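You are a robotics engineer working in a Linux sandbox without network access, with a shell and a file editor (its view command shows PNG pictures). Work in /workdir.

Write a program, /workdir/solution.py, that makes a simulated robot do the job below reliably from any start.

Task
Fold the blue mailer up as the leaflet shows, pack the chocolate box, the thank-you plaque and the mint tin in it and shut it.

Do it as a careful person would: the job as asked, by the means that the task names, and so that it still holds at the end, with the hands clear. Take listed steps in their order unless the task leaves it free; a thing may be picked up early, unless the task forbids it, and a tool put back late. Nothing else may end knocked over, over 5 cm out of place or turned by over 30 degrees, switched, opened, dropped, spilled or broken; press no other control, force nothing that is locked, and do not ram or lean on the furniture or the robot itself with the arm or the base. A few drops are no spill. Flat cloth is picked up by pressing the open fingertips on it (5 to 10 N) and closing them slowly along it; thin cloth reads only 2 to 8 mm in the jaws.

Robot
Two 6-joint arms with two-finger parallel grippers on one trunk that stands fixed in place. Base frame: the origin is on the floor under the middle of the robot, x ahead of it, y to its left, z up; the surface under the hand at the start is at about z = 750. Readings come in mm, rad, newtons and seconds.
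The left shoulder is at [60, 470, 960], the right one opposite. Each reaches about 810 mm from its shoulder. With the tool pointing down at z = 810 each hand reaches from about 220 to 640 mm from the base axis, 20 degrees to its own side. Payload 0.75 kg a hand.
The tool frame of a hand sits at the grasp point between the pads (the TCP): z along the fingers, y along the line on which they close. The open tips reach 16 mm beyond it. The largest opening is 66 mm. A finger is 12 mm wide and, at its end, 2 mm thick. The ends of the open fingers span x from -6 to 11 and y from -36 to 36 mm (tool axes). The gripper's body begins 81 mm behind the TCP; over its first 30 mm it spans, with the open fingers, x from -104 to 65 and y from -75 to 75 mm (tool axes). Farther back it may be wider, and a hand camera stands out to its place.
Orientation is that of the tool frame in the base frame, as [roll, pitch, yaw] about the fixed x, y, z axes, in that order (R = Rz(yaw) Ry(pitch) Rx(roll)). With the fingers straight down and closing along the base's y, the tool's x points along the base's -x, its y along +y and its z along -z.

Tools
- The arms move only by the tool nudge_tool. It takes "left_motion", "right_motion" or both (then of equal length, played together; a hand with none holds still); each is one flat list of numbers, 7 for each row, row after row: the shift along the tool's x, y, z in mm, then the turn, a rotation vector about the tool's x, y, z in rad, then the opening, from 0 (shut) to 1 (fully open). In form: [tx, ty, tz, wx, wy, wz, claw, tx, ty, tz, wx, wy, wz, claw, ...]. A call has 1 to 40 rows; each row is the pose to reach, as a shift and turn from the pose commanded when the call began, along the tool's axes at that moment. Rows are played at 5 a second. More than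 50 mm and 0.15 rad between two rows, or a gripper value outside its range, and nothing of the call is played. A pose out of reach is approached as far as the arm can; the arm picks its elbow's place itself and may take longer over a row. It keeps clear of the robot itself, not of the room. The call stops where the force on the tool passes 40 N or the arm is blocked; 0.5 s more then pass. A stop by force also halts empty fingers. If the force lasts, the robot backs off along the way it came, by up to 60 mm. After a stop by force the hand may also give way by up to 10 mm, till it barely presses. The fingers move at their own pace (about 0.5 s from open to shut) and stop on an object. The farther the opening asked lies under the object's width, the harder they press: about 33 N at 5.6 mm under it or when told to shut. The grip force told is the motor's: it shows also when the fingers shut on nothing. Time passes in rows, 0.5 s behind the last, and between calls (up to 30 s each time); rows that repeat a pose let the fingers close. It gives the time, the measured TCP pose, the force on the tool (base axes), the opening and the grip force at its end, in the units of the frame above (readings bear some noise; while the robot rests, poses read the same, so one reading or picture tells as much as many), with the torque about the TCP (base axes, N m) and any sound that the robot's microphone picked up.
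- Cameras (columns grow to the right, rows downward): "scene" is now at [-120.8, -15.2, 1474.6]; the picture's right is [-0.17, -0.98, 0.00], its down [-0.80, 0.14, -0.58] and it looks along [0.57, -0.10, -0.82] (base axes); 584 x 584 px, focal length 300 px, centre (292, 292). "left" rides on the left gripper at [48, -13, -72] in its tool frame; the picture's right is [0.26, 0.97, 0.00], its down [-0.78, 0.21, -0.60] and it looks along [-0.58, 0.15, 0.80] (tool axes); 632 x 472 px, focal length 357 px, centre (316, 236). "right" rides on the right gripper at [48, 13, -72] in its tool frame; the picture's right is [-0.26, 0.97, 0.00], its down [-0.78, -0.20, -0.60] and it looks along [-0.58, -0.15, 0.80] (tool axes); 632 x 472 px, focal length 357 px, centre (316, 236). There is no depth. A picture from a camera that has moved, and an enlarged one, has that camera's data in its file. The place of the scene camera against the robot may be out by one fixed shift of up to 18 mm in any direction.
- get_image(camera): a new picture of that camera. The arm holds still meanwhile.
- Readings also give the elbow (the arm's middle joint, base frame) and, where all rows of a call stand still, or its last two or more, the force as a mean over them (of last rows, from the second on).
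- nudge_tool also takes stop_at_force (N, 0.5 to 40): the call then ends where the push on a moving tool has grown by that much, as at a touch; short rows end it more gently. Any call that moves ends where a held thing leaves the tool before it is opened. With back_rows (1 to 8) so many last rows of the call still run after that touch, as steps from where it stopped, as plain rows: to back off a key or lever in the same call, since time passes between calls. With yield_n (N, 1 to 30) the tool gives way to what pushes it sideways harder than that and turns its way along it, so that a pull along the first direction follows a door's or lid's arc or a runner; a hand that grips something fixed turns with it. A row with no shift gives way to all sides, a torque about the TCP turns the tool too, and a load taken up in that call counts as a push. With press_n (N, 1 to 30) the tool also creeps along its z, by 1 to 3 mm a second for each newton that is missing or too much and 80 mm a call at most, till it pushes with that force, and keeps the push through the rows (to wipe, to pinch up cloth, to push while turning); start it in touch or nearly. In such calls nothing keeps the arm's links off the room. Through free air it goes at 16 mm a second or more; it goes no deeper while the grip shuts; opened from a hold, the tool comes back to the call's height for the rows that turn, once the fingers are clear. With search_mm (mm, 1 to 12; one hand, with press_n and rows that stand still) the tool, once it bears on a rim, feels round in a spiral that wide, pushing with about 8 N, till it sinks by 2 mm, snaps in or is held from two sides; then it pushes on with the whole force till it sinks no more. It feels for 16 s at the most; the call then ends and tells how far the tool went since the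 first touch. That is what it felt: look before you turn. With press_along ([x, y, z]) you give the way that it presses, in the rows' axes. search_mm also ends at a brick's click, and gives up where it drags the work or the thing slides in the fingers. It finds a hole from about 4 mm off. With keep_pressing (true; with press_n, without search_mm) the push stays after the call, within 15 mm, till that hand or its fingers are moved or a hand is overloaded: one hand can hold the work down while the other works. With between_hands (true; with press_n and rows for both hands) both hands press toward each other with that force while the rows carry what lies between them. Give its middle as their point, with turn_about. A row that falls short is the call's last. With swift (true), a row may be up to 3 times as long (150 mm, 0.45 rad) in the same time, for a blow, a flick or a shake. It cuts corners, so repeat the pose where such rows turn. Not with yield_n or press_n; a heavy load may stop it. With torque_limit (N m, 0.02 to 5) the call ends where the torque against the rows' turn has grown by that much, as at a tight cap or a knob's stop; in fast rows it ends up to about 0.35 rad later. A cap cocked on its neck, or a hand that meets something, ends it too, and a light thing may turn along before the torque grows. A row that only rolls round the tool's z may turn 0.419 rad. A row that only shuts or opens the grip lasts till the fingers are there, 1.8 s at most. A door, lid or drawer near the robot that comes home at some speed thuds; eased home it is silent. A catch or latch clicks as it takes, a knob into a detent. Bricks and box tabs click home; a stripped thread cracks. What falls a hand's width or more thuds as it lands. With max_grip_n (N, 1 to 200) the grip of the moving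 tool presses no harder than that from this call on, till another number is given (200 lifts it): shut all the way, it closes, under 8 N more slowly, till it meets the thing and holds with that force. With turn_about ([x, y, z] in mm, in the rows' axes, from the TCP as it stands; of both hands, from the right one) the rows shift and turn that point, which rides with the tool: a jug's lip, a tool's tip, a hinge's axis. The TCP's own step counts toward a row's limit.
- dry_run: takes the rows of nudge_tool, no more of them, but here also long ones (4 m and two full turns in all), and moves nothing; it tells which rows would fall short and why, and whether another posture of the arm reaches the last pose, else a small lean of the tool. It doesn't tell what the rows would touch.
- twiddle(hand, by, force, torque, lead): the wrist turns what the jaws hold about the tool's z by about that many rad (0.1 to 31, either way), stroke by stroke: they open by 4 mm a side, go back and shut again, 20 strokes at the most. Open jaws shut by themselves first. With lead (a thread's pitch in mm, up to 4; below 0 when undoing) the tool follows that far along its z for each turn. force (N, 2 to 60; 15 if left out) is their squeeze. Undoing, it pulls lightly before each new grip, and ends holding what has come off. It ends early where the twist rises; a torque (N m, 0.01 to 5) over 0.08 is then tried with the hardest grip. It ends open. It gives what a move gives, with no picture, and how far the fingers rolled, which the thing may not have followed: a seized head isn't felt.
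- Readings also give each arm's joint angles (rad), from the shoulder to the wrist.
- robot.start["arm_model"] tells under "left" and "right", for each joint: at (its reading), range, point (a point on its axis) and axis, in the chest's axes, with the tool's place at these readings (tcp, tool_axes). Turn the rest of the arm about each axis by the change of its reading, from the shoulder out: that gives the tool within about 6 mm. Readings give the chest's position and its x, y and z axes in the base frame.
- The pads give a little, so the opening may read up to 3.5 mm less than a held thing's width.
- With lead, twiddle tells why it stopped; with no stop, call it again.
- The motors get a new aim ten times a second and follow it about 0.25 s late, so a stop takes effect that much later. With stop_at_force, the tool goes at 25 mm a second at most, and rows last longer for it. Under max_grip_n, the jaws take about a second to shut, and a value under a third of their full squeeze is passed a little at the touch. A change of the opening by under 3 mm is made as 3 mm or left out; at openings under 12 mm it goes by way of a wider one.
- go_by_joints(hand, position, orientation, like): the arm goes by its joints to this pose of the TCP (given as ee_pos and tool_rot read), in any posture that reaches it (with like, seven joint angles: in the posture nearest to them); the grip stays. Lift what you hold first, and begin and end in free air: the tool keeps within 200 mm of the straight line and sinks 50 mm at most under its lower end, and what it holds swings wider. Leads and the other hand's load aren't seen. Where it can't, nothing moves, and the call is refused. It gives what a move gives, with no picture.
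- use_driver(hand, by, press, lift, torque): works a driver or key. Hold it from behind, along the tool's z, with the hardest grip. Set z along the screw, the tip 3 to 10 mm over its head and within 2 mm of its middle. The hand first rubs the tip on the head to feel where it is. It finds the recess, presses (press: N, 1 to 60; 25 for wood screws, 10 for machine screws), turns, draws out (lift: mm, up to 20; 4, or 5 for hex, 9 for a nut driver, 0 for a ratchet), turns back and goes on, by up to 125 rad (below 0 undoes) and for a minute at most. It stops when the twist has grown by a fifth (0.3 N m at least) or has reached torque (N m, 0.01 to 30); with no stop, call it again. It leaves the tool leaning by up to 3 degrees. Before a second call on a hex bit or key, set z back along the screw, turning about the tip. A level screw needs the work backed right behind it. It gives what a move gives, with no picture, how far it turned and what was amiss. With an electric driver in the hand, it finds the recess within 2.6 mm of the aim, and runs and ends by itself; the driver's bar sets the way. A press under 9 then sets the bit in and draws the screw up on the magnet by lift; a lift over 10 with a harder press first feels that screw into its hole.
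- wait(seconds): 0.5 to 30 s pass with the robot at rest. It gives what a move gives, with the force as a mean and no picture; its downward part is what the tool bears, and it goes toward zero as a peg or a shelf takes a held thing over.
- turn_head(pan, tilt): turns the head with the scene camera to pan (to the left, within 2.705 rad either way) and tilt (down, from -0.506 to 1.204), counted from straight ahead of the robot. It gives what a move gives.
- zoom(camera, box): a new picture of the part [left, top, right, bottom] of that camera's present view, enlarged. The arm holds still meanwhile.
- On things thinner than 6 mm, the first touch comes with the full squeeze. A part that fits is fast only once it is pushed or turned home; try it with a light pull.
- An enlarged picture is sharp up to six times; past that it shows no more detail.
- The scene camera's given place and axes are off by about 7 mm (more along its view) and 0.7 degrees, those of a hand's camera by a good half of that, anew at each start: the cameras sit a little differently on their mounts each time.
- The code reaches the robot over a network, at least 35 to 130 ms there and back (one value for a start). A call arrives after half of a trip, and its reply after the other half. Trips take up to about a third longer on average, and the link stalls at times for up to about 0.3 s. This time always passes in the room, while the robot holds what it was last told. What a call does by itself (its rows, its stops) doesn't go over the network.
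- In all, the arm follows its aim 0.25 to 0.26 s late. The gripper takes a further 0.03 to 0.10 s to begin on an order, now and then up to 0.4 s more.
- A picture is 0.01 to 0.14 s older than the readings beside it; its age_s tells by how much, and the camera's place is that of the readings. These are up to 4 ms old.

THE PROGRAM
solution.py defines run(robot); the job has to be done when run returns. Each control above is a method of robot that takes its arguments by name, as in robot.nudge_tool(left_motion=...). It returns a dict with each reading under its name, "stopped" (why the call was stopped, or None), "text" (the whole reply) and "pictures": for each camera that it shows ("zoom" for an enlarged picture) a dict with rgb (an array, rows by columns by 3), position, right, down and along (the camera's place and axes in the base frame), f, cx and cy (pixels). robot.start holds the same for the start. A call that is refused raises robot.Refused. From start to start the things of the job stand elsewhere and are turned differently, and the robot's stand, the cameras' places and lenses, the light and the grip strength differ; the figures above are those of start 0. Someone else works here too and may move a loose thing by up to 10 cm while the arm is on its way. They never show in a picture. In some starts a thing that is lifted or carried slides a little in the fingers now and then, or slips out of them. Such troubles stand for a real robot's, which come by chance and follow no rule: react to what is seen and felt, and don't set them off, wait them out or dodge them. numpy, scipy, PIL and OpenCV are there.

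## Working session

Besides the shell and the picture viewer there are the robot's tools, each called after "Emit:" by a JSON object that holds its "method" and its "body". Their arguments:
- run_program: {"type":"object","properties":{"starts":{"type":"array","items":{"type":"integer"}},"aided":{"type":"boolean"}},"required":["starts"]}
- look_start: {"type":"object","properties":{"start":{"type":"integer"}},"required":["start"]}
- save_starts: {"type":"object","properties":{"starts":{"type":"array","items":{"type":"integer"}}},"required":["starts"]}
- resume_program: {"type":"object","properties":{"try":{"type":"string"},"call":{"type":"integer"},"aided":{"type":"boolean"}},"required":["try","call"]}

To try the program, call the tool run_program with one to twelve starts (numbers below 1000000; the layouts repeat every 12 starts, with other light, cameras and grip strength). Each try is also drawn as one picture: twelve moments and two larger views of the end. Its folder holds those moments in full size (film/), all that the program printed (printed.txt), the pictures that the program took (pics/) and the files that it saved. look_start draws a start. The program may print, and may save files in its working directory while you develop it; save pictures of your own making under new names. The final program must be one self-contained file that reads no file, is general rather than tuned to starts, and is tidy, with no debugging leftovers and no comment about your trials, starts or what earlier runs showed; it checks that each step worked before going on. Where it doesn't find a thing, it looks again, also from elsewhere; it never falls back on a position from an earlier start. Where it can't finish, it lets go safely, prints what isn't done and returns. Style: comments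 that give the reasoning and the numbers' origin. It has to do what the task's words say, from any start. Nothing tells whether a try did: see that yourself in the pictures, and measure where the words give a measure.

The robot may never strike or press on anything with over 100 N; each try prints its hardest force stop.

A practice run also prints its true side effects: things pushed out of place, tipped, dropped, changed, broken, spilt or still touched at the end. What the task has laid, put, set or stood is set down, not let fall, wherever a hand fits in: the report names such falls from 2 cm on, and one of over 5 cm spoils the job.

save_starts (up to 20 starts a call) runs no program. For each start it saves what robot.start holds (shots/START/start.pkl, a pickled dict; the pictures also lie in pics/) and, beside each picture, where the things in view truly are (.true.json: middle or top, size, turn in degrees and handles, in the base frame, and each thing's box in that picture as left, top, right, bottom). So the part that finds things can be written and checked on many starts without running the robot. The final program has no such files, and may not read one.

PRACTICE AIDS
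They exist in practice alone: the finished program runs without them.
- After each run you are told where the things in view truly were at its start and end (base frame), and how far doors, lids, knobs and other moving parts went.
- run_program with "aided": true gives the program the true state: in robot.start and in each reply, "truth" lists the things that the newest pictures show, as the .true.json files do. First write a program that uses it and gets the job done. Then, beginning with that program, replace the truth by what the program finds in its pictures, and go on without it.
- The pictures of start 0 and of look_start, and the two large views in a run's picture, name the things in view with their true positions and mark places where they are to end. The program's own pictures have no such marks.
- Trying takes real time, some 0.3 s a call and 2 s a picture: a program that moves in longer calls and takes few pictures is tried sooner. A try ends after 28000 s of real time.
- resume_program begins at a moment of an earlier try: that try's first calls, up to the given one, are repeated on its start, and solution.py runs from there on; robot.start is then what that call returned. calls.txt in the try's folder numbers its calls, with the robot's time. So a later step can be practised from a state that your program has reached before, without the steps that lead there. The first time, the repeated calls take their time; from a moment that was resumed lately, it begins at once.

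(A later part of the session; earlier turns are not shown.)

```bash
cd /workdir; ls; ls dev runs; wc -l dev/*.py; cat dev/kin.py dev/mot1.py dev/mk.py
```

```text
dev
pics
runs
shots
solution.py
start0
dev:
base0.py
col.py
geom.py
jerr.py
kin.py
lib.py
mk.py
mont.py
mot0.py
mot1.py
rect.py
vis0.py

runs:
002_start2
003_start2
004_start2
005_start2
006_start2
007_start2
008_start2
009_start2
010_start2
011_start2
012_start2
013_start2
014_start2
015_start2
016_start2
017_start2
018_start2
019_start2
020_start2
021_start2
   35 dev/base0.py
   66 dev/col.py
   20 dev/geom.py
   12 dev/jerr.py
   51 dev/kin.py
    3 dev/lib.py
    6 dev/mk.py
   16 dev/mont.py
   45 dev/mot0.py
  150 dev/mot1.py
   28 dev/rect.py
   54 dev/vis0.py
  486 total
import numpy as np, pickle, json
from scipy.spatial.transform import Rotation as Rot

def rpy(r): return Rot.from_euler('xyz', r).as_matrix()
def rx(a): c,s=np.cos(a),np.sin(a); return np.array([[1,0,0],[0,c,-s],[0,s,c]])
def ry(a): c,s=np.cos(a),np.sin(a); return np.array([[c,0,s],[0,1,0],[-s,0,c]])
def rz(a): c,s=np.cos(a),np.sin(a); return np.array([[c,-s,0],[s,c,0],[0,0,1]])
def Rz(a): return rz(np.radians(a))
def Ry(a): return ry(np.radians(a))
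def Rx(a): return rx(np.radians(a))
def unit(v): v=np.asarray(v,float); return v/np.linalg.norm(v)
def rotvec(R): return Rot.from_matrix(R).as_rotvec()
def rotmat(w): return Rot.from_rotvec(w).as_matrix()
DOWN = np.array([[-1.,0,0],[0,1,0],[0,0,-1]])
HANDS=('left','right')
SIDE={'left':1,'right':-1}
UPPER=np.array([59.55,0,300.]); FORE=300.; HAND=199.7
Q_LO=np.array([-3.054,-1.815,0.035,-3.054,-1.832,-3.054]); Q_HI=np.array([3.054,1.221,3.106,3.054,2.199,3.054])
FLANGE=np.array([[0,0,1.],[0,1,0],[-1,0,0]])
def shoulder(h): return np.array([60.,470.*SIDE[h],960.])
def joints(r,h):
    """read joint angles, all counted as on the right arm"""
    q=np.array(r[h+'_joint angles'])[[0,1,3,4,5,6]]
    return q*np.array([-1,1,1,-1,1,-1]) if h=='left' else q
def chain(h,q):
    S=shoulder(h); R1=rz(q[0]); R2=R1@ry(q[1]); E=S+R2@UPPER
    R3=R2@ry(q[2]-np.pi/2); W=E+R3[:,0]*FORE; R4=R3@rx(q[3]); R5=R4@ry(q[4]); R6=R5@rx(q[5])
    P=W+R6[:,0]*HAND
    axes=np.array([[0,0,1.],R1[:,1],R1[:,1],R3[:,0],R4[:,1],R5[:,0]]); pts=np.array([S,S,E,W,W,W])
    return P,R6@FLANGE,axes,pts
def fk(h,q): return chain(h,q)[:2]
def jac(h,q):
    P,R,a,p=chain(h,q); return np.r_[np.cross(a,P-p).T,a.T]
def ik(h,P,R,near=None):
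    S=shoulder(h); W=np.asarray(P)-R[:,2]*HAND-S
    q1=np.arctan2(W[1],W[0]); r=np.hypot(W[0],W[1]); d=np.linalg.norm(W); L=np.linalg.norm(UPPER)
    if d>L+FORE-0.01 or d<30: return None
    b=np.arctan2(UPPER[0],UPPER[2])
    up=np.arctan2(r,W[2])-np.arccos((L*L+d*d-FORE**2)/(2*L*d))
    q2=up-b; q3=np.pi-np.arccos((L*L+FORE**2-d*d)/(2*L*FORE))+b
    M=(rz(q1)@ry(q2+q3-np.pi/2)).T@R@FLANGE.T
    q5=np.arccos(np.clip(M[0,0],-1,1)); q4=np.arctan2(M[1,0],-M[2,0]); q6=np.arctan2(M[0,1],M[0,2])
    q=np.array([q1,q2,q3,q4,q5,q6])
    if near is not None:
        alt=q+[0,0,0,np.pi,-2*q5,np.pi]
        c=[]
        for k in (q,alt):
            k=k.copy(); k[[3,5]]=near[[3,5]]+(k[[3,5]]-near[[3,5]]+np.pi)%(2*np.pi)-np.pi; c.append(k)
        q=min(c,key=lambda k:np.abs(k-near).sum())
    return q
def within(q,m=0.03): return q is not None and (q>Q_LO+m).all() and (q<Q_HI-m).all()
import cv2
TIP=np.array([3.6,0,15.4]); TABLE=750.
LAG=np.radians([0.08,0.56,0.38,0.25,0.22,0.15])
KP=np.array([50,265,227,14,45,10.4])
def proj(p,X):
    d=np.asarray(X)-p['position']; z=d@p['along']
    return np.stack([p['cx']+p['f']*(d@p['right'])/z, p['cy']+p['f']*(d@p['down'])/z],-1)
def aim(direction,xhint):
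    z=unit(direction); x=unit(np.asarray(xhint,float)-z*(z@xhint)); return np.c_[x,np.cross(z,x),z]
def tool(h,az,tilt,roll=0):
    """fingers lean by tilt from straight down, pointing toward azimuth az; roll 0: rail level, hand camera underneath"""
    return Rz(az)@Ry(-tilt)@DOWN@Rz(roll)
class Dev:
    def __init__(s, robot, state=None):
        s.r = robot; s.last = robot.start; s.log=[]; s.n=0
        s.cmd = {h: (np.array(robot.start[h+'_ee_pos']), rpy(robot.start[h+'_tool_rot'])) for h in HANDS}
        s.claw = {h: robot.start[h+'_width']/66 for h in HANDS}
        s.off={'left':np.radians([-1.09,-0.31,0.58,2.97,0.67,-1.64]),'right':np.radians([1.77,0.34,-0.35,-6.45,-0.26,1.83])}
        s.shift={'left':np.array([5.5,-1.8,-0.9]),'right':np.array([-3.2,6.3,-1.])}
        s.qw={h:joints(s.last,h) for h in HANDS}; s.dir={h:np.zeros(6) for h in HANDS}
        s.tip={h:TIP.copy() for h in HANDS}; s.fing={h:0 for h in HANDS}; s.c=np.zeros(3); s.Rb=np.eye(3); s.bias={h:np.zeros(6) for h in HANDS}; s.F={h:np.zeros(3) for h in HANDS}
        if state: s.__dict__.update(pickle.loads(state))
    def state(s): return pickle.dumps({k:getattr(s,k) for k in ('cmd','claw','qw','dir','c','Rb','n','off','shift','bias','F','fing')})
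    def call(s,name,**kw):
        r=getattr(s.r,name)(**kw); s.n+=1
        if 'left_ee_pos' in r: s.last=r
        return r
    def note(s,**kw): s.log.append(dict(n=s.n,state=s.state(),r={k:v for k,v in s.last.items() if k not in('text','pictures')},**kw))
    def box(s,c,yaw): s.c=np.array([c[0],c[1],TABLE]); s.Rb=Rz(yaw)
    def qread(s,h): return ik(h,np.array(s.last[h+'_ee_pos']),rpy(s.last[h+'_tool_rot']),joints(s.last,h))
    def toff(s,h,c=None): return TIP+[0,s.fing[h]*33*(s.claw[h] if c is None else c),0]
    def tip_of(s,h,q,c=None):
        P,R=fk(h,q+s.off[h]); return s.Rb.T@(P+s.shift[h]+R@s.toff(h,c)-s.c), s.Rb.T@R
    def at(s,h): return s.tip_of(h,s.qread(h))
    def want(s,h): return s.tip_of(h,s.qw[h])
    def solve(s,h,T,R,near,c=None):
        R=s.Rb@R; q=ik(h,s.c+s.Rb@np.asarray(T,float)-R@s.toff(h,c)-s.shift[h],R,near+s.off[h])
        if q is None or not within(q-s.off[h],0.02): raise RuntimeError(f'{h} cannot reach {np.round(T)} {q}')
        return q-s.off[h]
    def sync(s,h,T,R):
        q=s.solve(h,T,R,s.qw[h]); P,Rr=fk(h,q)
        like=q*(np.array([-1,1,1,-1,1,-1]) if h=='left' else 1)
        s.call('go_by_joints',hand=h,position=[float(x) for x in P],orientation=[float(x) for x in Rot.from_matrix(Rr).as_euler('xyz')],like=[float(x) for x in np.insert(like,2,0)])
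        s.dir[h]=np.sign(q-s.qw[h]); s.qw[h]=q; s.cmd[h]=(P,Rr); s.note(kind='sync')
    def run(s,kw={},**ways):
        """ways: hand -> list of (tip, R, claw, rows); rows may be None"""
        paths={}
        for h,way in ways.items():
            T0,R0=s.want(h); q=s.qw[h]; path=[]; F0=s.F[h]; c0=s.claw[h]
            for T,R,c,*n in way:
                if len(T)==6:
                    q=T; path.append((q,c,np.zeros(3))); T0,R0=s.tip_of(h,q,c); F0=np.zeros(3); c0=c; continue
                T=np.array(T,float); R=R0 if R is None else R; w=rotvec(R0.T@R)
                F=np.array(n[1],float) if len(n)>1 else np.zeros(3)
                n=n[0] if n and n[0] else max(1,int(np.ceil(np.linalg.norm(T-T0)/30)),int(np.ceil(np.linalg.norm(w)/0.11)))
                for i in range(1,n+1):
                    ci=c0+(c-c0)*i/n; q=s.solve(h,T0+(T-T0)*i/n,R0@rotmat(w*i/n),q,ci); path.append((q,ci,F0+(F-F0)*i/n))
                T0,R0,F0,c0=T,R,F,c
            paths[h]=path
        n=max(len(p) for p in paths.values())
        for i in range(0,n,40):
            args={}
            for h,p in paths.items():
                p=list(p)+[p[-1]]*(n-len(p)); p0,R0=s.cmd[h]; rows=[]
                for q,c,F in p[i:i+40]:
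                    s.dir[h]=np.clip(s.dir[h]+(q-s.qw[h])/np.radians(0.15),-1,1); s.qw[h]=q
                    P,R,ax,pt=chain(h,q); s.F[h]=F
                    P,R=fk(h,q+LAG*s.dir[h]+s.bias[h]+np.cross(ax,P+R@s.toff(h,c)-pt)@(s.Rb@F)/1000/KP)
                    rows+=list(R0.T@(P-p0))+list(rotvec(R0.T@R))+[c]
                args[h+'_motion']=[float(x) for x in rows]; s.cmd[h]=(P,R); s.claw[h]=c
            s.call('nudge_tool',**args,**kw); s.note(kind='move',hands=list(paths))
            extra=[l for l in s.last['text'].split('\n') if 'sound' in l or 'hear' in l or 'click' in l]
            if extra: print(s.n,extra)
            if s.last['stopped']: 
                print('STOPPED',s.last['stopped'])
                for h in paths: s.cmd[h]=(np.array(s.last[h+'_ee_pos']),rpy(s.last[h+'_tool_rot'])); s.qw[h]=s.qread(h); s.dir[h]*=0; s.bias[h]*=0; s.F[h]=np.zeros(3)
                s.note(kind='stop'); break
        return s.last
    def jway(s,h,T,R,c,flip=False):
        q0=s.qw[h]; q1=s.solve(h,T,R,np.array([0,0,1,0,1,0.]),c) if flip is None else None
        if q1 is None:
            Rw=s.Rb@R; q1=ik(h,s.c+s.Rb@np.asarray(T,float)-Rw@s.toff(h,c)-s.shift[h],Rw)
            if flip: q1=q1+[0,0,0,np.pi,-2*q1[4],np.pi]
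            q1=q1-s.off[h]; q1[[3,5]]=(q1[[3,5]]+np.pi)%(2*np.pi)-np.pi
            if not within(q1,0.02): raise RuntimeError(f'{h} jway {q1}')
        stops=[q0,q1]
        if q0[4]*q1[4]<0:
            m=q0+(q1-q0)*q0[4]/(q0[4]-q1[4]); e=np.array([0,0,0,0,0.2*np.sign(q0[4]),0]); stops=[q0,m+e,m-e,q1]
        out=[]
        for q0,q1 in zip(stops,stops[1:]):
            for n in range(1,200):
                qs=[q0+(q1-q0)*i/n for i in range(n+1)]; path=[fk(h,q) for q in qs]
                if np.abs(q1-q0).max()/n<0.2 and all(np.linalg.norm(a[0]-b[0])<35 and np.linalg.norm(rotvec(a[1].T@b[1]))<0.135 for a,b in zip(path,path[1:])): break
            out+=[(q,None,c) for q in qs[1:]]
        return out
    def learn(s,*hands,gain=0.5):
        for h in hands or HANDS: s.bias[h]=s.bias[h]+gain*np.array([.5,1,1,1,1,1])*(s.qw[h]-s.qread(h))
        s.note(kind='learn')
    def qs(s):
        for h in HANDS: print(h,s.last[h+'_joint angles'],'bias',np.degrees(s.bias[h]).round(2))
    def pic(s,cam,box=None):
        r=s.call('get_image',camera=cam) if box is None else s.call('zoom',camera=cam,box=[float(b) for b in box])
        p=r['pictures'][cam if box is None else 'zoom']
        if cam=='scene' and box is None: s.scene=p
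        s.note(kind='pic',cam=cam,pic=p,truth=r.get('truth')); s.truth=r.get('truth') or []
        return p
    def view(s,at=(0,0,30),half=200,tag=''):
        if not hasattr(s,'scene'): s.pic('scene')
        X=s.c+s.Rb@np.array(at,float); q=proj(s.scene,X); w=half*s.scene['f']/((X-s.scene['position'])@s.scene['along'])
        s.pic('scene',[q[0]-w,q[1]-w,q[0]+w,q[1]+w]); s.angles(tag)
    def angles(s,tag=''):
        short=lambda n:''.join(w[0] for w in n.split()[2:]) if 'lid' not in n else n[12:].replace('left ','l').replace('right ','r').replace('lid wing','wing')
        out=[f"{short(t['name'])}={t['now']:.0f}" for t in sorted(s.truth,key=lambda t:t['name']) if 'now' in t]
        b=[f"box {t['centre']} {t['yaw']+90} tilt {t['tilt']}" for t in s.truth if t['name']=='blue mailer']
        print(f'[{s.n}]',tag,*b,*out)
    def show(s,tag='',hands=HANDS):
        for h in hands:
            T,R=s.at(h); Tw,Rw=s.want(h)
            print(f'[{s.n}]',tag,h[0],'tip',T.round(1),'err',(T-Tw).round(1),'rot',np.degrees(rotvec(R@Rw.T)).round(1),'F',(s.Rb.T@s.last[h+'_contact_force']).round(1),'w',s.last[h+'_width'])
def run(robot):
    np.set_printoptions(suppress=True,linewidth=200)
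    D=Dev(robot,STATE)
    try: main(D)
    finally: pickle.dump(D.log,open('log.pkl','wb'))
def short(n): return ''.join(w[0] for w in n.split()[2:]) if 'lid' not in n else n[12:].replace('left ','l').replace('right ','r').replace('lid wing','wing')
def ang(D,tag='',cam='left',hands=('left',)):
    D.pic(cam)
    print(D.n,tag,' '.join(f"{short(t['name'])}={t['now']:.0f}" for t in sorted(D.truth,key=lambda t:t['name']) if 'now' in t and abs(t['now'])>0.5),*[(t['centre'],t['yaw']+90,t['tilt']) for t in D.truth if t['name']=='blue mailer'], *[D.at(h)[0].round(1) for h in hands])
def locate(D):
    """box pose from the true pivots"""
    M={'left outer wall':(0,98.1),'right outer wall':(0,-98.1),'front wall':(-56.5,0),'back wall':(56.5,0)}
    D.pic('scene'); A=[];B=[];yaws=[]
    for t in D.truth:
        k=t['name'][12:]
        if k in M: A.append(M[k]);B.append(t['pivot'][:2])
        if t['name']=='blue mailer': A.append((0,0));B.append(t['centre'][:2])
        if k in ('left outer wall','right outer wall'): yaws.append(np.arctan(t['axis'][1]/t['axis'][0]))
    A=np.array(A,float);B=np.array(B,float); a=A-A.mean(0); b=B-B.mean(0)
    yaw=np.arctan2((a[:,0]*b[:,1]-a[:,1]*b[:,0]).sum(),(a*b).sum()) if len(A)>1 else 0
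    if yaws: yaw=(yaw+np.mean(yaws))/2
    c=B.mean(0)-rz(yaw)[:2,:2]@A.mean(0); D.box(c,np.degrees(yaw)); D.note(kind='locate')
    print(D.n,'box',c.round(1),round(np.degrees(yaw),1),' '.join(f"{short(t['name'])}={t['now']:.0f}" for t in sorted(D.truth,key=lambda t:t['name']) if 'now' in t and abs(t['now'])>0.9))
def pad(h,opening=66): return np.array([3.6,SIDE[h]*opening/2,15.4])
def here(D,h,dz=0,claw=None):
    T,R=D.want(h); return (T+[0,0,dz],R,D.claw[h] if claw is None else claw)
def setdown(D,**spots):
    """spots: hand -> (xy, R, claw, z, force)"""
    D.run(**{h:[([*p[0],p[3]+14],p[1],p[2])] for h,p in spots.items()}); D.learn(*spots)
    D.run(**{h:[([*p[0],p[3]],p[1],p[2],3,[0,0,-p[4]])] for h,p in spots.items()})
def scene_ang(D,tag='',hands=HANDS): ang(D,tag,'scene',hands)
import sys,pickle,glob
exp=sys.argv[1]; state=None
if len(sys.argv)>2:
    d=glob.glob(f'/workdir/runs/{int(sys.argv[2]):03d}_*')[0]; log=pickle.load(open(d+'/log.pkl','rb')); n=int(sys.argv[3])
    e=[e for e in log if e['n']==n][-1]; state=e['state']; print(d,n,e['kind'])
open('/workdir/solution.py','w').write(open('/workdir/dev/kin.py').read()+open('/workdir/dev/mot1.py').read()+f'STATE={state!r}\n'+open(exp).read())
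```

```bash
cd /workdir; cat dev/col.py; echo ------; cat /tmp/t.py; echo ------; sed -n '/^def main/,$p' runs/021_start2/solution.py; echo -----; sed -n '/^def main/,$p' runs/020_start2/solution.py
```

```text
exec(open('/workdir/dev/kin.py').read())
from scipy.spatial import ConvexHull, cKDTree
from matplotlib.path import Path
np.set_printoptions(suppress=True,linewidth=200)
TIP=np.array([3.6,0,15.4])
def tool(h,az,tilt,roll=0): return Rz(az)@Ry(-tilt)@DOWN@Rz(roll)
def surf(V,step=4):
    V=np.array(V,float); out=[]
    for a,b,c in V[ConvexHull(V).simplices]:
        n=int(max(np.linalg.norm(a-b),np.linalg.norm(a-c),np.linalg.norm(b-c))/step)+1
        i,j=np.meshgrid(range(n+1),range(n+1)); k=i+j<=n
        out.append(a+np.outer(i[k],b-a)/n+np.outer(j[k],c-a)/n)
    P=np.concatenate(out); return P[np.unique(np.round(P/(step*0.7)),axis=0,return_index=True)[1]]
def boxv(x,y,z): return [(a,b,c) for a in x for b in y for c in z]
FING=surf(boxv((-1.4,8.6),(0,2),(15.4,))+boxv((-21,21.5),(4,23.5),(-33,))+boxv((-27,27),(5.7,25.5),(-50,))+boxv((-19,19),(5,26),(-72,)),3)
FIX={'rail':surf(boxv((-19,19),(-75,75),(-72,-97))),'body':surf(boxv((-32,32),(-36,36),(-97,-215)),6),
 'bracket':np.r_[surf(boxv((-108,-65),(-22,22),(-135,-93))),surf(boxv((-65,-30),(-14,14),(-135,-105)))]}
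CAM=surf(boxv((41,59),(-9,9),(-91,-73)))
def gripper(h,T,R,claw,fing=0):
    P=np.array(T,float)-R@(TIP+[0,fing*33*claw,0]); parts=dict(FIX,cam=CAM+[0,-13*SIDE[h],0])
    parts['f+']=FING+[0,33*claw,0]; parts['f-']=(FING+[0,33*claw,0])*[1,-1,1]
    return {k:v@R.T+P for k,v in parts.items()},P
def qof(h,T,R,claw,fing=0,c=(385,-20),flip=False):
    P=np.array(T,float)-R@(TIP+[0,fing*33*claw,0])+[c[0],c[1],750]; q=ik(h,P,R)
    if q is not None and flip: q=q+[0,0,0,np.pi,-2*q[4],np.pi]; q[[3,5]]=(q[[3,5]]+np.pi)%(2*np.pi)-np.pi
    return q
def fill(poly,step=3):
    poly=np.array(poly,float); lo,hi=poly.min(0),poly.max(0)
    g=np.stack(np.meshgrid(np.arange(lo[0],hi[0],step),np.arange(lo[1],hi[1],step)),-1).reshape(-1,2); g=g[Path(poly).contains_points(g)]
    e=np.concatenate([np.linspace(a,b,int(np.linalg.norm(a-b)/step)+2) for a,b in zip(poly,np.roll(poly,-1,0))])
    g=np.r_[g,e]; return np.c_[g,g[:,0]*0]
rect=lambda u0,u1,v0,v1:[(u0,v0),(u1,v0),(u1,v1),(u0,v1)]
EAR=[(59.3,94.9),(59.3,146.5),(113.5,146.5),(127,121),(128.5,94.9)]
PAN={'fw':(None,(-56.5,0),(0,1),rect(-130.5,-56.5,-94.9,94.9)),'bw':(None,(56.5,0),(0,-1),rect(56.5,131.4,-94.9,94.9)),
 'lid':('bw',(131.4,0),(0,-1),rect(131.4,238.5,-87.2,87.2)),'tf':('lid',(238.5,0),(0,-1),[(238.5,82),(284,82),(300,75),(307,59),(307,-59),(300,-75),(284,-82),(238.5,-82)])}
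for n,s in (('l',1),('r',-1)):
    m=lambda P,a=1:[(a*u,s*v) for u,v in P]
    PAN[n+'be']=('bw',(0,s*94.9),(s,0),m(EAR)); PAN[n+'fe']=('fw',(0,s*94.9),(s,0),m(EAR,-1))
    PAN[n+'wing']=('lid',(0,s*87.2),(s,0),m([(132,87.2),(134,100),(137.5,111),(146,124),(160,138),(178.5,152),(209.5,152),(231.5,87.2)]))
    PAN[n+'ow']=(None,(0,s*98.1),(s,0),m(rect(-57.5,57.5,98.1,173.3))); PAN[n+'wt']=(n+'ow',(0,s*173.3),(s,0),m(rect(-57.5,57.5,173.3,180.1)))
    PAN[n+'iw']=(n+'wt',(0,s*180.1),(s,0),m([(-53.5,180.1),(53.5,180.1),(50.7,251.5),(-50.7,251.5)]))
PTS={k:fill(v[3]) for k,v in PAN.items()}
def frames(A):
    F={None:(np.eye(3),np.array([0,0,1.4]))}
    for k,(par,p,ax,_) in PAN.items():
        R0,t0=F[par]; Q=rotmat(np.radians(A.get(k,0))*np.array([*ax,0.])); p=np.array([*p,0.]); F[k]=(R0@Q,t0+R0@(p-Q@p))
    return F
def panels(A,only=None):
    F=frames(A); return {k:PTS[k]@F[k][0].T+F[k][1] for k in PAN if (k in only if only else abs((PTS[k]@F[k][0].T+F[k][1])[:,2]).max()>6)}
def dist(A,B,limit=25,skip=()):
    out=[]
    for b,Q in B.items():
        t=None
        for a,P in A.items():
            if (a,b) in skip or ((P.min(0)-Q.max(0)>limit)|(Q.min(0)-P.max(0)>limit)).any(): continue
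            t=t or cKDTree(Q); d=t.query(P,distance_upper_bound=limit)[0].min()
            if d<limit: out.append((round(d,1),a,b))
    return sorted(out)
def room(G,c=(385,-20),limit=20):
    out=[]
    for k,P in G.items():
        if k[0]!='f' and P[:,2].min()<limit: out.append((round(P[:,2].min(),1),k,'table'))
        x=P[:,0]+c[0]-168; z=P[:,2]-83; d=np.where((x<0)&(z<0),np.maximum(x,z),np.hypot(np.maximum(x,0),np.maximum(z,0))).min()
        if d<limit: out.append((round(d,1),k,'deck'))
    return sorted(out)
def fmt(L): return ' '.join(f'{a}/{b}={d:.0f}' for d,a,b in L)
------
exec(open('/workdir/dev/col.py').read())
import itertools
def push(a,V,r=60):
    lean=np.interp(a,[30,100],[8,25]); c=np.interp(a,[90,130],[1,0.4]); ar=np.radians(a)
    return gripper('right',[-56.5-r*np.cos(ar),V,1.4+r*np.sin(ar)],Rx(lean)@tool('right',0,12,-90),c,1)[0]
sweep={'sw':np.concatenate([np.concatenate(list(panels({'fw':a},['fw','lfe']).values())) for a in range(60,151,6)])}
back=panels({'bw':76,'lid':-19},['bw','lbe','lid','lwing'])
for V in (30,45):
  P=[push(a,V) for a in (70,90,110,130,148)]; PU={'pusher':np.concatenate([np.concatenate(list(p.values())) for p in P])}
  for u,v,az,tilt in itertools.product((34,),(70,85),(-90,-78),(20,30)):
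    R=tool('left',az,tilt,-90); G,_=gripper('left',[u,v,3],R,0)
    print(V,(u,v,az,tilt),fmt(dist(G,sweep,15)),'|',fmt(dist(G,PU,30)),'|',fmt(dist(G,back,8)))
------
def main(D):
    D.fing={'left':0,'right':-1}
    h='right'; V=62
    RH=tool('left',-90,36,-90); HP=[22,118]
    D.run(left=[here(D,'left',50),([-50,120,70],None,0)],right=[([100,-230,130],None,1)])
    D.fing[h]=1; RF=lambda lean,t=12:Rx(lean)@tool(h,0,t,-90)
    D.run(left=D.jway('left',[*HP,45],RH,0),right=D.jway(h,[-120,-130,90],RF(8),1)); D.qs()
    D.run(right=[([-138,V,40],RF(8),1)]); D.learn()
    setdown(D,left=(HP,RH,0,3,13),right=((-138,V),RF(8),1,0.6,1)); D.show(); D.qs()
    def arc(a,r,Fr=0,Ft=0,n=1,lean=8,c=1,off=0.4):
        a=np.radians(a); e=np.array([-np.cos(a),0,np.sin(a)]); t=np.array([np.sin(a),0,np.cos(a)])
        return (np.array([-56.5,V,1.4])+r*e-off*t,RF(lean),c,n,-Fr*e+Ft*t)
    Ft=lambda a,r:0.26*np.radians(min(a,0.45*a+6))/r*1000
    D.run(right=[arc(0,74,6,-1,4)]); D.show('poke',[h])
    D.run(right=[arc(a,74,6,1+Ft(a,74)) for a in (3,6,9,12,16,20,25,30,35,40,45,50,55,60)]); D.call('wait',seconds=2); ang(D,'up',h,[h])
    D.run(right=[arc(58,90,n=2)]); ang(D,'free',h,[h])
    D.run(right=[arc(12,84,n=3),arc(12,60,n=2)]+[arc(a,60,0,Ft(a,60),2 if a<50 else 1,lean=np.interp(a,[30,100],[8,25]),c=np.interp(a,[90,130],[1,0.4]),off=1.4) for a in range(20,131,10)]); D.show(); D.view([-20,30,50],200)
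    D.run(right=[arc(a,60,0,Ft(a,60),1,25,0.4,1.4) for a in (136,142,148)]); D.call('wait',seconds=7); D.show(); D.view([-20,30,50],200)
    D.run(right=[arc(a,60,0,max(0,(a-88)/13),1,25,0.4,1.4) for a in range(140,59,-10)]+[([-95,V,110],RF(25),0.4),([-95,-150,110],RF(25),0.4)]); locate(D)
    D.run(left=[here(D,'left',70)]); D.view([0,0,50],250)
    D.run(left=D.jway('left',[0,190,110],tool('left',-80,75),1,flip=True)); D.show(); D.qs()
-----
def main(D):
    locate(D)
    h='right'; s=-1
    RH=tool('left',-45,36,90); HP=[-35,25]
    def fork(phi,r,v,tilt,n=None,up=0,F=None):
        Q=Ry(-phi); roll=min(phi,40+(phi-40)*0.6,85); elev=np.interp(phi,[60,140],[0,14])
        F=min(phi/10,1)*0.26*np.radians(0.45*phi+6)/r*1000 if F is None else F
        return (np.array([56.5,0,1.4])+Q@np.array([r,s*v,up]),Rx(-elev)@Ry(-roll)@tool(h,90,tilt,90),1,n,Q@[0,0,F])
    D.run(left=[here(D,'left',45),([*HP,45],None,0)],right=[([150,s*170,30],None,1),fork(0,92,150,55,up=20)])
    D.run(left=D.jway('left',[*HP,35],RH,0)); D.learn()
    D.run(left=[([*HP,15],RH,0)],right=[fork(0,92,148,55,up=9)]); D.learn()
    D.run(left=[([*HP,3],RH,0,3,[0,0,-14])],right=[fork(0,92,146,55,2,up=1.5),fork(0,92,95,55,6,up=1.5)]); D.show(); D.qs(); ang(D,'under',h,[h])
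    D.run(right=[fork(8,92,93,58,2),fork(16,92,91,65,2),fork(25,92,88,72,2),fork(35,92,86,80,2)]+[fork(a,92,84,82,2) for a in range(45,116,10)]); D.show('',[h]);  D.view([50,-20,100],250)
    D.run(right=[fork(125,90,84,82,2,F=4),fork(135,88,84,82,2,F=5)]); D.show();  D.view([0,-20,60],250)
    D.run(right=[fork(143,86,84,82,2,F=6),fork(150,86,84,82,2,F=7)]); D.call('wait',seconds=6); D.show();  D.view([0,-20,60],250)
    D.run(right=[fork(a,86,84,82,2,F=max(0,(a-85)/12)) for a in range(140,59,-10)]+[fork(60,86,175,82,F=0)]); D.view([50,-20,100],250)
    locate(D)
```

View /workdir/start0/pics/000_scene.png

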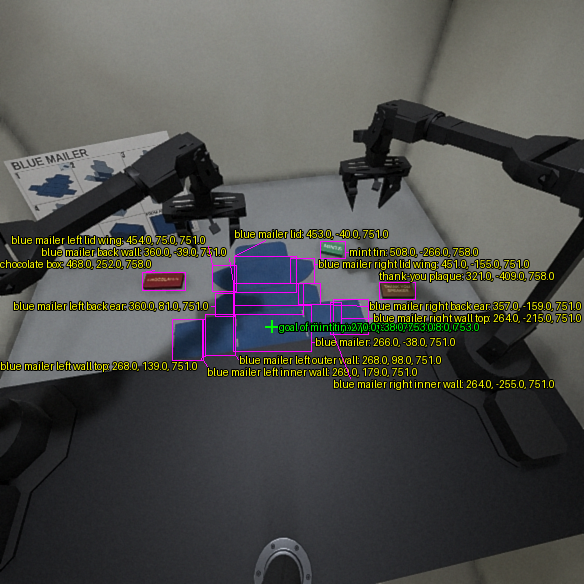

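```bash
cd /workdir; ls runs/020_start2 runs/020_start2/pics runs/020_start2/film runs/002_start2/pics runs/003_start2/pics; cat dev/vis0.py dev/lib.py dev/mot0.py dev/jerr.py dev/geom.py; cat runs/020_start2/printed.txt
```

```text
runs/002_start2/pics:
000_left.json
000_left.png
000_right.json
000_right.png
000_scene.json
000_scene.png
003_scene.json
003_scene.png
004_zoom.json
004_zoom.png
006_left.json
006_left.png
008_left.json
008_left.png
011_left.json
011_left.png
013_left.json
013_left.png

runs/003_start2/pics:
000_left.json
000_left.png
000_right.json
000_right.png
000_scene.json
000_scene.png
003_zoom.json
003_zoom.png
006_scene.json
006_scene.png
007_zoom.json
007_zoom.png
008_zoom.json
008_zoom.png
009_zoom.json
009_zoom.png
010_zoom.json
010_zoom.png
011_zoom.json
011_zoom.png
013_left.json
013_left.png
015_left.json
015_left.png
018_left.json
018_left.png
019_zoom.json
019_zoom.png
020_zoom.json
020_zoom.png

runs/020_start2:
calls.txt
film
film.png
log.pkl
pics
printed.txt
solution.py

runs/020_start2/film:
00_36s.png
01_36s.png
02_36s.png
03_42s.png
04_50s.png
05_50s.png
06_60s.png
07_60s.png
08_65s.png
09_65s.png
10_65s.png
11_65s.png

runs/020_start2/pics:
039_zoom.json
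039_zoom.png
040_scene.json
040_scene.png
046_right.json
046_right.png
049_zoom.json
049_zoom.png
051_zoom.json
051_zoom.png
055_zoom.json
055_zoom.png
058_zoom.json
058_zoom.png
059_scene.json
059_scene.png
from scipy import ndimage as ndi
from scipy.optimize import least_squares
HALF=[(-130.5,11),(-130.5,94.9),(-128.5,94.9),(-127,121),(-113.5,146.5),(-63,146.5),(-59.3,143),None,
 (-57.5,146.5),(-57.5,173.3),(-53.5,173.3),(-50.7,251.5),None,(-17,251.5),(17,251.5),None,(50.7,251.5),(53.5,173.3),(57.5,173.3),(57.5,146.5),None,
 (59.3,143),(63,146.5),(113.5,146.5),(127,121),(128.5,100),None,(134,100),(137.5,111),(146,124),(160,138),(178.5,152),(209.5,152),(231.5,87.2),(238.5,87.2),(238.5,82),(284,82),(295,79),(304,70.5),(307,59),(307,0)]
def outline(half=HALF,step=4):
    P=[];N=[];I=[]
    for s in (1,-1):
        pts=[(-130.5,11)]+list(half)
        for k,(a,b) in enumerate(zip(half,half[1:])):
            if a is None or b is None: continue
            a=np.array(a,float);b=np.array(b,float);L=np.linalg.norm(b-a)
            if L<6: continue
            t=(b-a)/L; n=np.array([-t[1],t[0]])
            for f in np.linspace(2,L-2,max(1,int(L/step))):
                P.append((a+t*f)*[1,s]);N.append(n*[1,s]);I.append(k)
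    return np.array(P),np.array(N),np.array(I)
def blueness(rgb):
    f=cv2.GaussianBlur(rgb.astype(np.float32),(0,0),0.7)
    return (f[...,2]-f[...,0])/(f[...,2]+f[...,0]+12), f
def sample(im,q): return ndi.map_coordinates(im,[q[...,1]-0.5,q[...,0]-0.5],order=1,mode='nearest')
def cam_of(p): return p['position'].copy(),np.c_[p['right'],p['down'],p['along']]
def with_cam(p,C,R):
    q=dict(p); q.update(position=C,right=R[:,0],down=R[:,1],along=R[:,2]); return q
def edge_search(p,B,F,X,Xn,reach):
    """blue inside, table outside"""
    q=proj(p,X); n=proj(p,X+Xn*0.5)-q
    t=proj(p,X+np.cross(Xn,[0,0,1.])*0.5)-q; t/=np.linalg.norm(t,axis=1)[:,None]
    n=n-t*(n*t).sum(1)[:,None]; n/=np.linalg.norm(n,axis=1)[:,None]
    s=np.arange(-reach-3,reach+3.01,0.5); Q=q[:,None]+n[:,None]*s[None,:,None]
    b=sample(B,Q); r=sample(F[...,0],Q)
    score=b[:,:-12]-b[:,12:]; 
    g=r[:,7:-5]-r[:,5:-7]
    ok=(score>0.17)&(b[:,12:]<0.12)&(r[:,12:]>r[:,:-12]*1.3)&(r[:,12:]>30)
    val=np.where(ok,g/(r[:,12:]+5),0)*(1-0.3*np.abs(s[6:-6])/reach); k=val.argmax(1); i=np.arange(len(k))
    kk=np.clip(k,1,g.shape[1]-2); a,b_,c=g[i,kk-1],g[i,kk],g[i,kk+1]
    sub=np.clip(0.5*(a-c)/np.where(np.abs(a-2*b_+c)<1e-6,1,a-2*b_+c),-1,1)
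    d=s[6:-6][kk]+0.5*sub
    H,W=B.shape; e=q+n*d[:,None]
    good=(val[i,k]>0.05)&(e[:,0]>4)&(e[:,0]<W-4)&(e[:,1]>4)&(e[:,1]<H-4)&((X-p['position'])@p['along']>20)
    return e,n,good
def fit_cam(p,c,Rb,top=752.6,half=HALF,reaches=(40,25,12,6,3,3)):
    B,F=blueness(p['rgb']); P,N,I=outline(half)
    X=np.c_[P,P[:,0]*0]@Rb.T+[c[0],c[1],top]; Xn=np.c_[N,N[:,0]*0]@Rb.T
    C,R=cam_of(p)
    for reach in reaches:
        pp=with_cam(p,C,R); Y=X.copy(); Y[((C-X)*Xn).sum(1)>0,2]=750.
        e,n,g=edge_search(pp,B,F,Y,Xn,reach)
        def res(x):
            r=((proj(with_cam(p,C+x[:3],rotmat(x[3:]*0.01)@R),Y[g])-e[g])*n[g]).sum(1)
            return np.r_[r,x[:3]*(0.3 if reach>15 else 0.001)]
        s=least_squares(res,np.zeros(6),loss='cauchy',f_scale=max(0.5,reach/5))
        C=C+s.x[:3]; R=rotmat(s.x[3:]*0.01)@R
    return C,R,dict(res=s.fun[:-3],I=I[g],P=P[g],N=N[g],Y=Y,e=e[g],cov=np.linalg.inv(s.jac.T@s.jac)*0.1,n=n[g],Yg=Y[g],Xn=Xn[g])
for f in ('kin','mot0','vis0'): exec(open(f'/workdir/dev/{f}.py').read())
from PIL import Image
np.set_printoptions(suppress=True,linewidth=200)
import cv2
def proj(p,X):
    d=np.asarray(X)-p['position']; z=d@p['along']
    return np.stack([p['cx']+p['f']*(d@p['right'])/z, p['cy']+p['f']*(d@p['down'])/z],-1)
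def aim(direction,xhint):
    z=unit(direction); x=unit(np.asarray(xhint,float)-z*(z@xhint)); return np.c_[x,np.cross(z,x),z]
class Arms:
    def __init__(s, robot):
        s.r = robot; s.last = robot.start; s.log=[]
        s.cmd = {h: (np.array(robot.start[h+'_ee_pos']), rpy(robot.start[h+'_tool_rot'])) for h in HANDS}
        s.claw = {h: robot.start[h+'_width']/66 for h in HANDS}
    def q(s,h): return ik(h,*s.cmd[h],joints(s.last,h))
    def play(s,paths,**kw):
        n=max(len(p) for p in paths.values())
        for i in range(0,n,40):
            args={}
            for h,p in paths.items():
                p=list(p)+[p[-1]]*(n-len(p)); p0,R0=s.cmd[h]; rows=[]
                for P,R,c in p[i:i+40]: rows+=list(R0.T@(P-p0))+list(rotvec(R0.T@R))+[c]
                args[h+'_motion']=[float(x) for x in rows]; s.cmd[h]=(np.array(P),R); s.claw[h]=c
            s.last=s.r.nudge_tool(**args,**kw)
            s.log.append(dict(kind='move',cmd=dict(s.cmd),r={k:v for k,v in s.last.items() if k not in('text','pictures')}))
            if s.last['stopped']: print('STOPPED',s.last['stopped']); break
        return s.last
    def line(s,h,P,R,c,step=40,astep=0.13,start=None):
        p0,R0=start or s.cmd[h]; P=np.array(P,float); w=rotvec(R0.T@R)
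        n=max(1,int(np.ceil(np.linalg.norm(P-p0)/step)),int(np.ceil(np.linalg.norm(w)/astep)))
        return [(p0+(P-p0)*i/n,R0@rotmat(w*i/n),c) for i in range(1,n+1)]
    def jline(s,h,q1,c):
        q0=s.q(h)
        for n in range(1,200):
            path=[fk(h,q0+(q1-q0)*i/n) for i in range(n+1)]
            if all(np.linalg.norm(a[0]-b[0])<40 and np.linalg.norm(rotvec(a[1].T@b[1]))<0.13 for a,b in zip(path,path[1:])): break
        return [(P,R,c) for P,R in path[1:]]
    def go(s,step=40,hold=0,kw={},**tg):
        paths={h:s.line(h,*t,step=step) for h,t in tg.items()}
        return s.play({h:p+[p[-1]]*hold for h,p in paths.items()},**kw)
    def pic(s,cam,box=None):
        r=s.r.get_image(camera=cam) if box is None else s.r.zoom(camera=cam,box=[float(b) for b in box])
        p=r['pictures'][cam if box is None else 'zoom']
        s.log.append(dict(kind='pic',cam=cam,pic=p,truth=r.get('truth'),cmd=dict(s.cmd),r={k:v for k,v in s.last.items() if k not in('text','pictures')}))
        return p
    def show(s,h,tag=''):
        p,R=s.cmd[h]
        print(tag,h,'cmd',p.round(1),'err',(np.array(s.last[h+'_ee_pos'])-p).round(1),'rot',np.degrees(rotvec(rpy(s.last[h+'_tool_rot'])@R.T)).round(1),'F',s.last[h+'_contact_force'])
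import sys,glob
exec(open('/workdir/dev/lib.py').read())
for a in sys.argv[2:]:
  log=pickle.load(open(glob.glob(f'/workdir/runs/{int(a):03d}_*')[0]+'/log.pkl','rb'))
  for e in log:
    if e['kind']!='move': continue
    st=pickle.loads(e['state']); r=e['r']
    for h in e['hands']:
        if h[0] not in sys.argv[1]: continue
        q=ik(h,np.array(r[h+'_ee_pos']),rpy(r[h+'_tool_rot']),joints(r,h)); qc=ik(h,*st['cmd'][h],q)
        tau=jac(h,q).T@np.r_[np.array(r[h+'_contact_force'])/1000,r[h+'_torque']]
        print(e['n'],h[0],'q-qw',np.degrees(q-st['qw'][h]).round(1),'q-qc',np.degrees(q-qc).round(1),'dir',st['dir'][h].round(0).astype(int),'tau',tau.round(1))
import json,numpy as np
# flat geometry from the true pivots, averaged over the layouts
from collections import defaultdict
from scipy.optimize import least_squares
D=defaultdict(list)
for i in range(12):
    T={}
    for c in ['scene','left','right']:
        for t in json.load(open(f'shots/{i}/pics/000_{c}.true.json'))['things']: T[t['name']]=t
    b=T['blue mailer']; 
    a=np.radians(b['yaw']+90)
    # refine yaw from the two inner walls
    if 'blue mailer left inner wall' in T and 'blue mailer right inner wall' in T:
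        d=np.array(T['blue mailer left inner wall']['centre'])-T['blue mailer right inner wall']['centre']; a=np.arctan2(-d[0],d[1])
    R=np.array([[np.cos(a),np.sin(a)],[-np.sin(a),np.cos(a)]])
    for n,t in T.items():
        if 'pivot' in t:
            for k in ('centre','pivot'): D[n,k].append(R@(np.array(t[k][:2])-b['centre'][:2]))
            if 'handles' in t: D[n,'h'].append(R@(np.array(t['handles'][0][:2])-b['centre'][:2]))
for k in sorted(D): print(k,len(D[k]),np.mean(D[k],0).round(1),np.std(D[k],0).round(1))
31 box [389.1 -23.6] 2.3 rwing=19
[35]  l tip [-34.9  26.6   3.1] err [0.1 1.6 0.1] rot [-0.2  0.4  1.1] F [-3.9  7.8 19.7] w 0.0
[35]  r tip [150.4 -96.8   2.8] err [ 1.9 -1.8 -0.1] rot [-0.3  0.  -0.5] F [-9.5 -3.8  2.8] w 66.0
left [1.089, 0.684, 0.0, 1.744, -1.019, 0.232, -0.223] bias [-0.09 -0.07  0.02 -0.15 -0.11  0.18]
right [0.34, 0.986, 0.0, 1.185, 1.286, 0.993, -0.401] bias [ 0.11 -0.54  0.39  0.32 -0.24 -0.39]
36 under rwing=28 ([388.0, -24.0, 751.0], 3.0, 0) [150.4 -96.8   2.8]
[37]  r tip [ 15.3 -86.1  79.6] err [-2.4 -2.1 -5.2] rot [-1.4 -0.   1. ] F [ 8.5  1.4 -7.5] w 66.0
[38]  box [389.0, -23.0, 751.0] 4.0 tilt 0 bw=122 fw=1 lbe=0 lfe=0 low=0 lid=-1 rbe=0 rfe=0 rwing=21 row=0 rwt=0
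[39]  l tip [-35.4  25.8   3.1] err [-0.4  0.8  0.1] rot [0.1 0.2 0.4] F [-2.6  6.4 19.3] w 0.0
[39]  r tip [ -0.3 -87.9  68.5] err [ 5.4 -3.9  4.9] rot [-1.1 -2.6  0.8] F [9.9 1.  8.8] w 66.0
[40]  box [387.0, -25.0, 751.0] 2.0 tilt 0 bw=135 fw=1 lbe=-1 lfe=0 low=0 lid=-26 rbe=-1 rfe=0 rwing=21 row=0 rwt=0
[42]  l tip [-36.4  24.8   3.1] err [-1.4 -0.2  0.1] rot [0.2 0.1 0. ] F [-3.1  7.  20.1] w 0.0
[42]  r tip [-10.9 -89.8  52.2] err [ 7.1 -5.8  7.8] rot [-0.9 -3.4  0.7] F [ 8.7 -2.3 17.9] w 66.0
[43]  box [385.0, -27.0, 751.0] 0.0 tilt 0 bw=143 fw=1 lbe=-17 lfe=0 low=0 lid=-42 rbe=-13 rfe=0 rwing=21 row=0 rwt=0
[45]  box [385.0, -27.0, 751.0] 0.0 tilt 0 bw=78 fw=1 lbe=-5 lfe=0 low=0 lwt=0 rbe=-1 riw=-0 rwing=20 row=0 rwt=0
46 box [385.4 -26.6] 0.5 bw=78 fw=1 lbe=-5 rbe=-1 rwing=20
```

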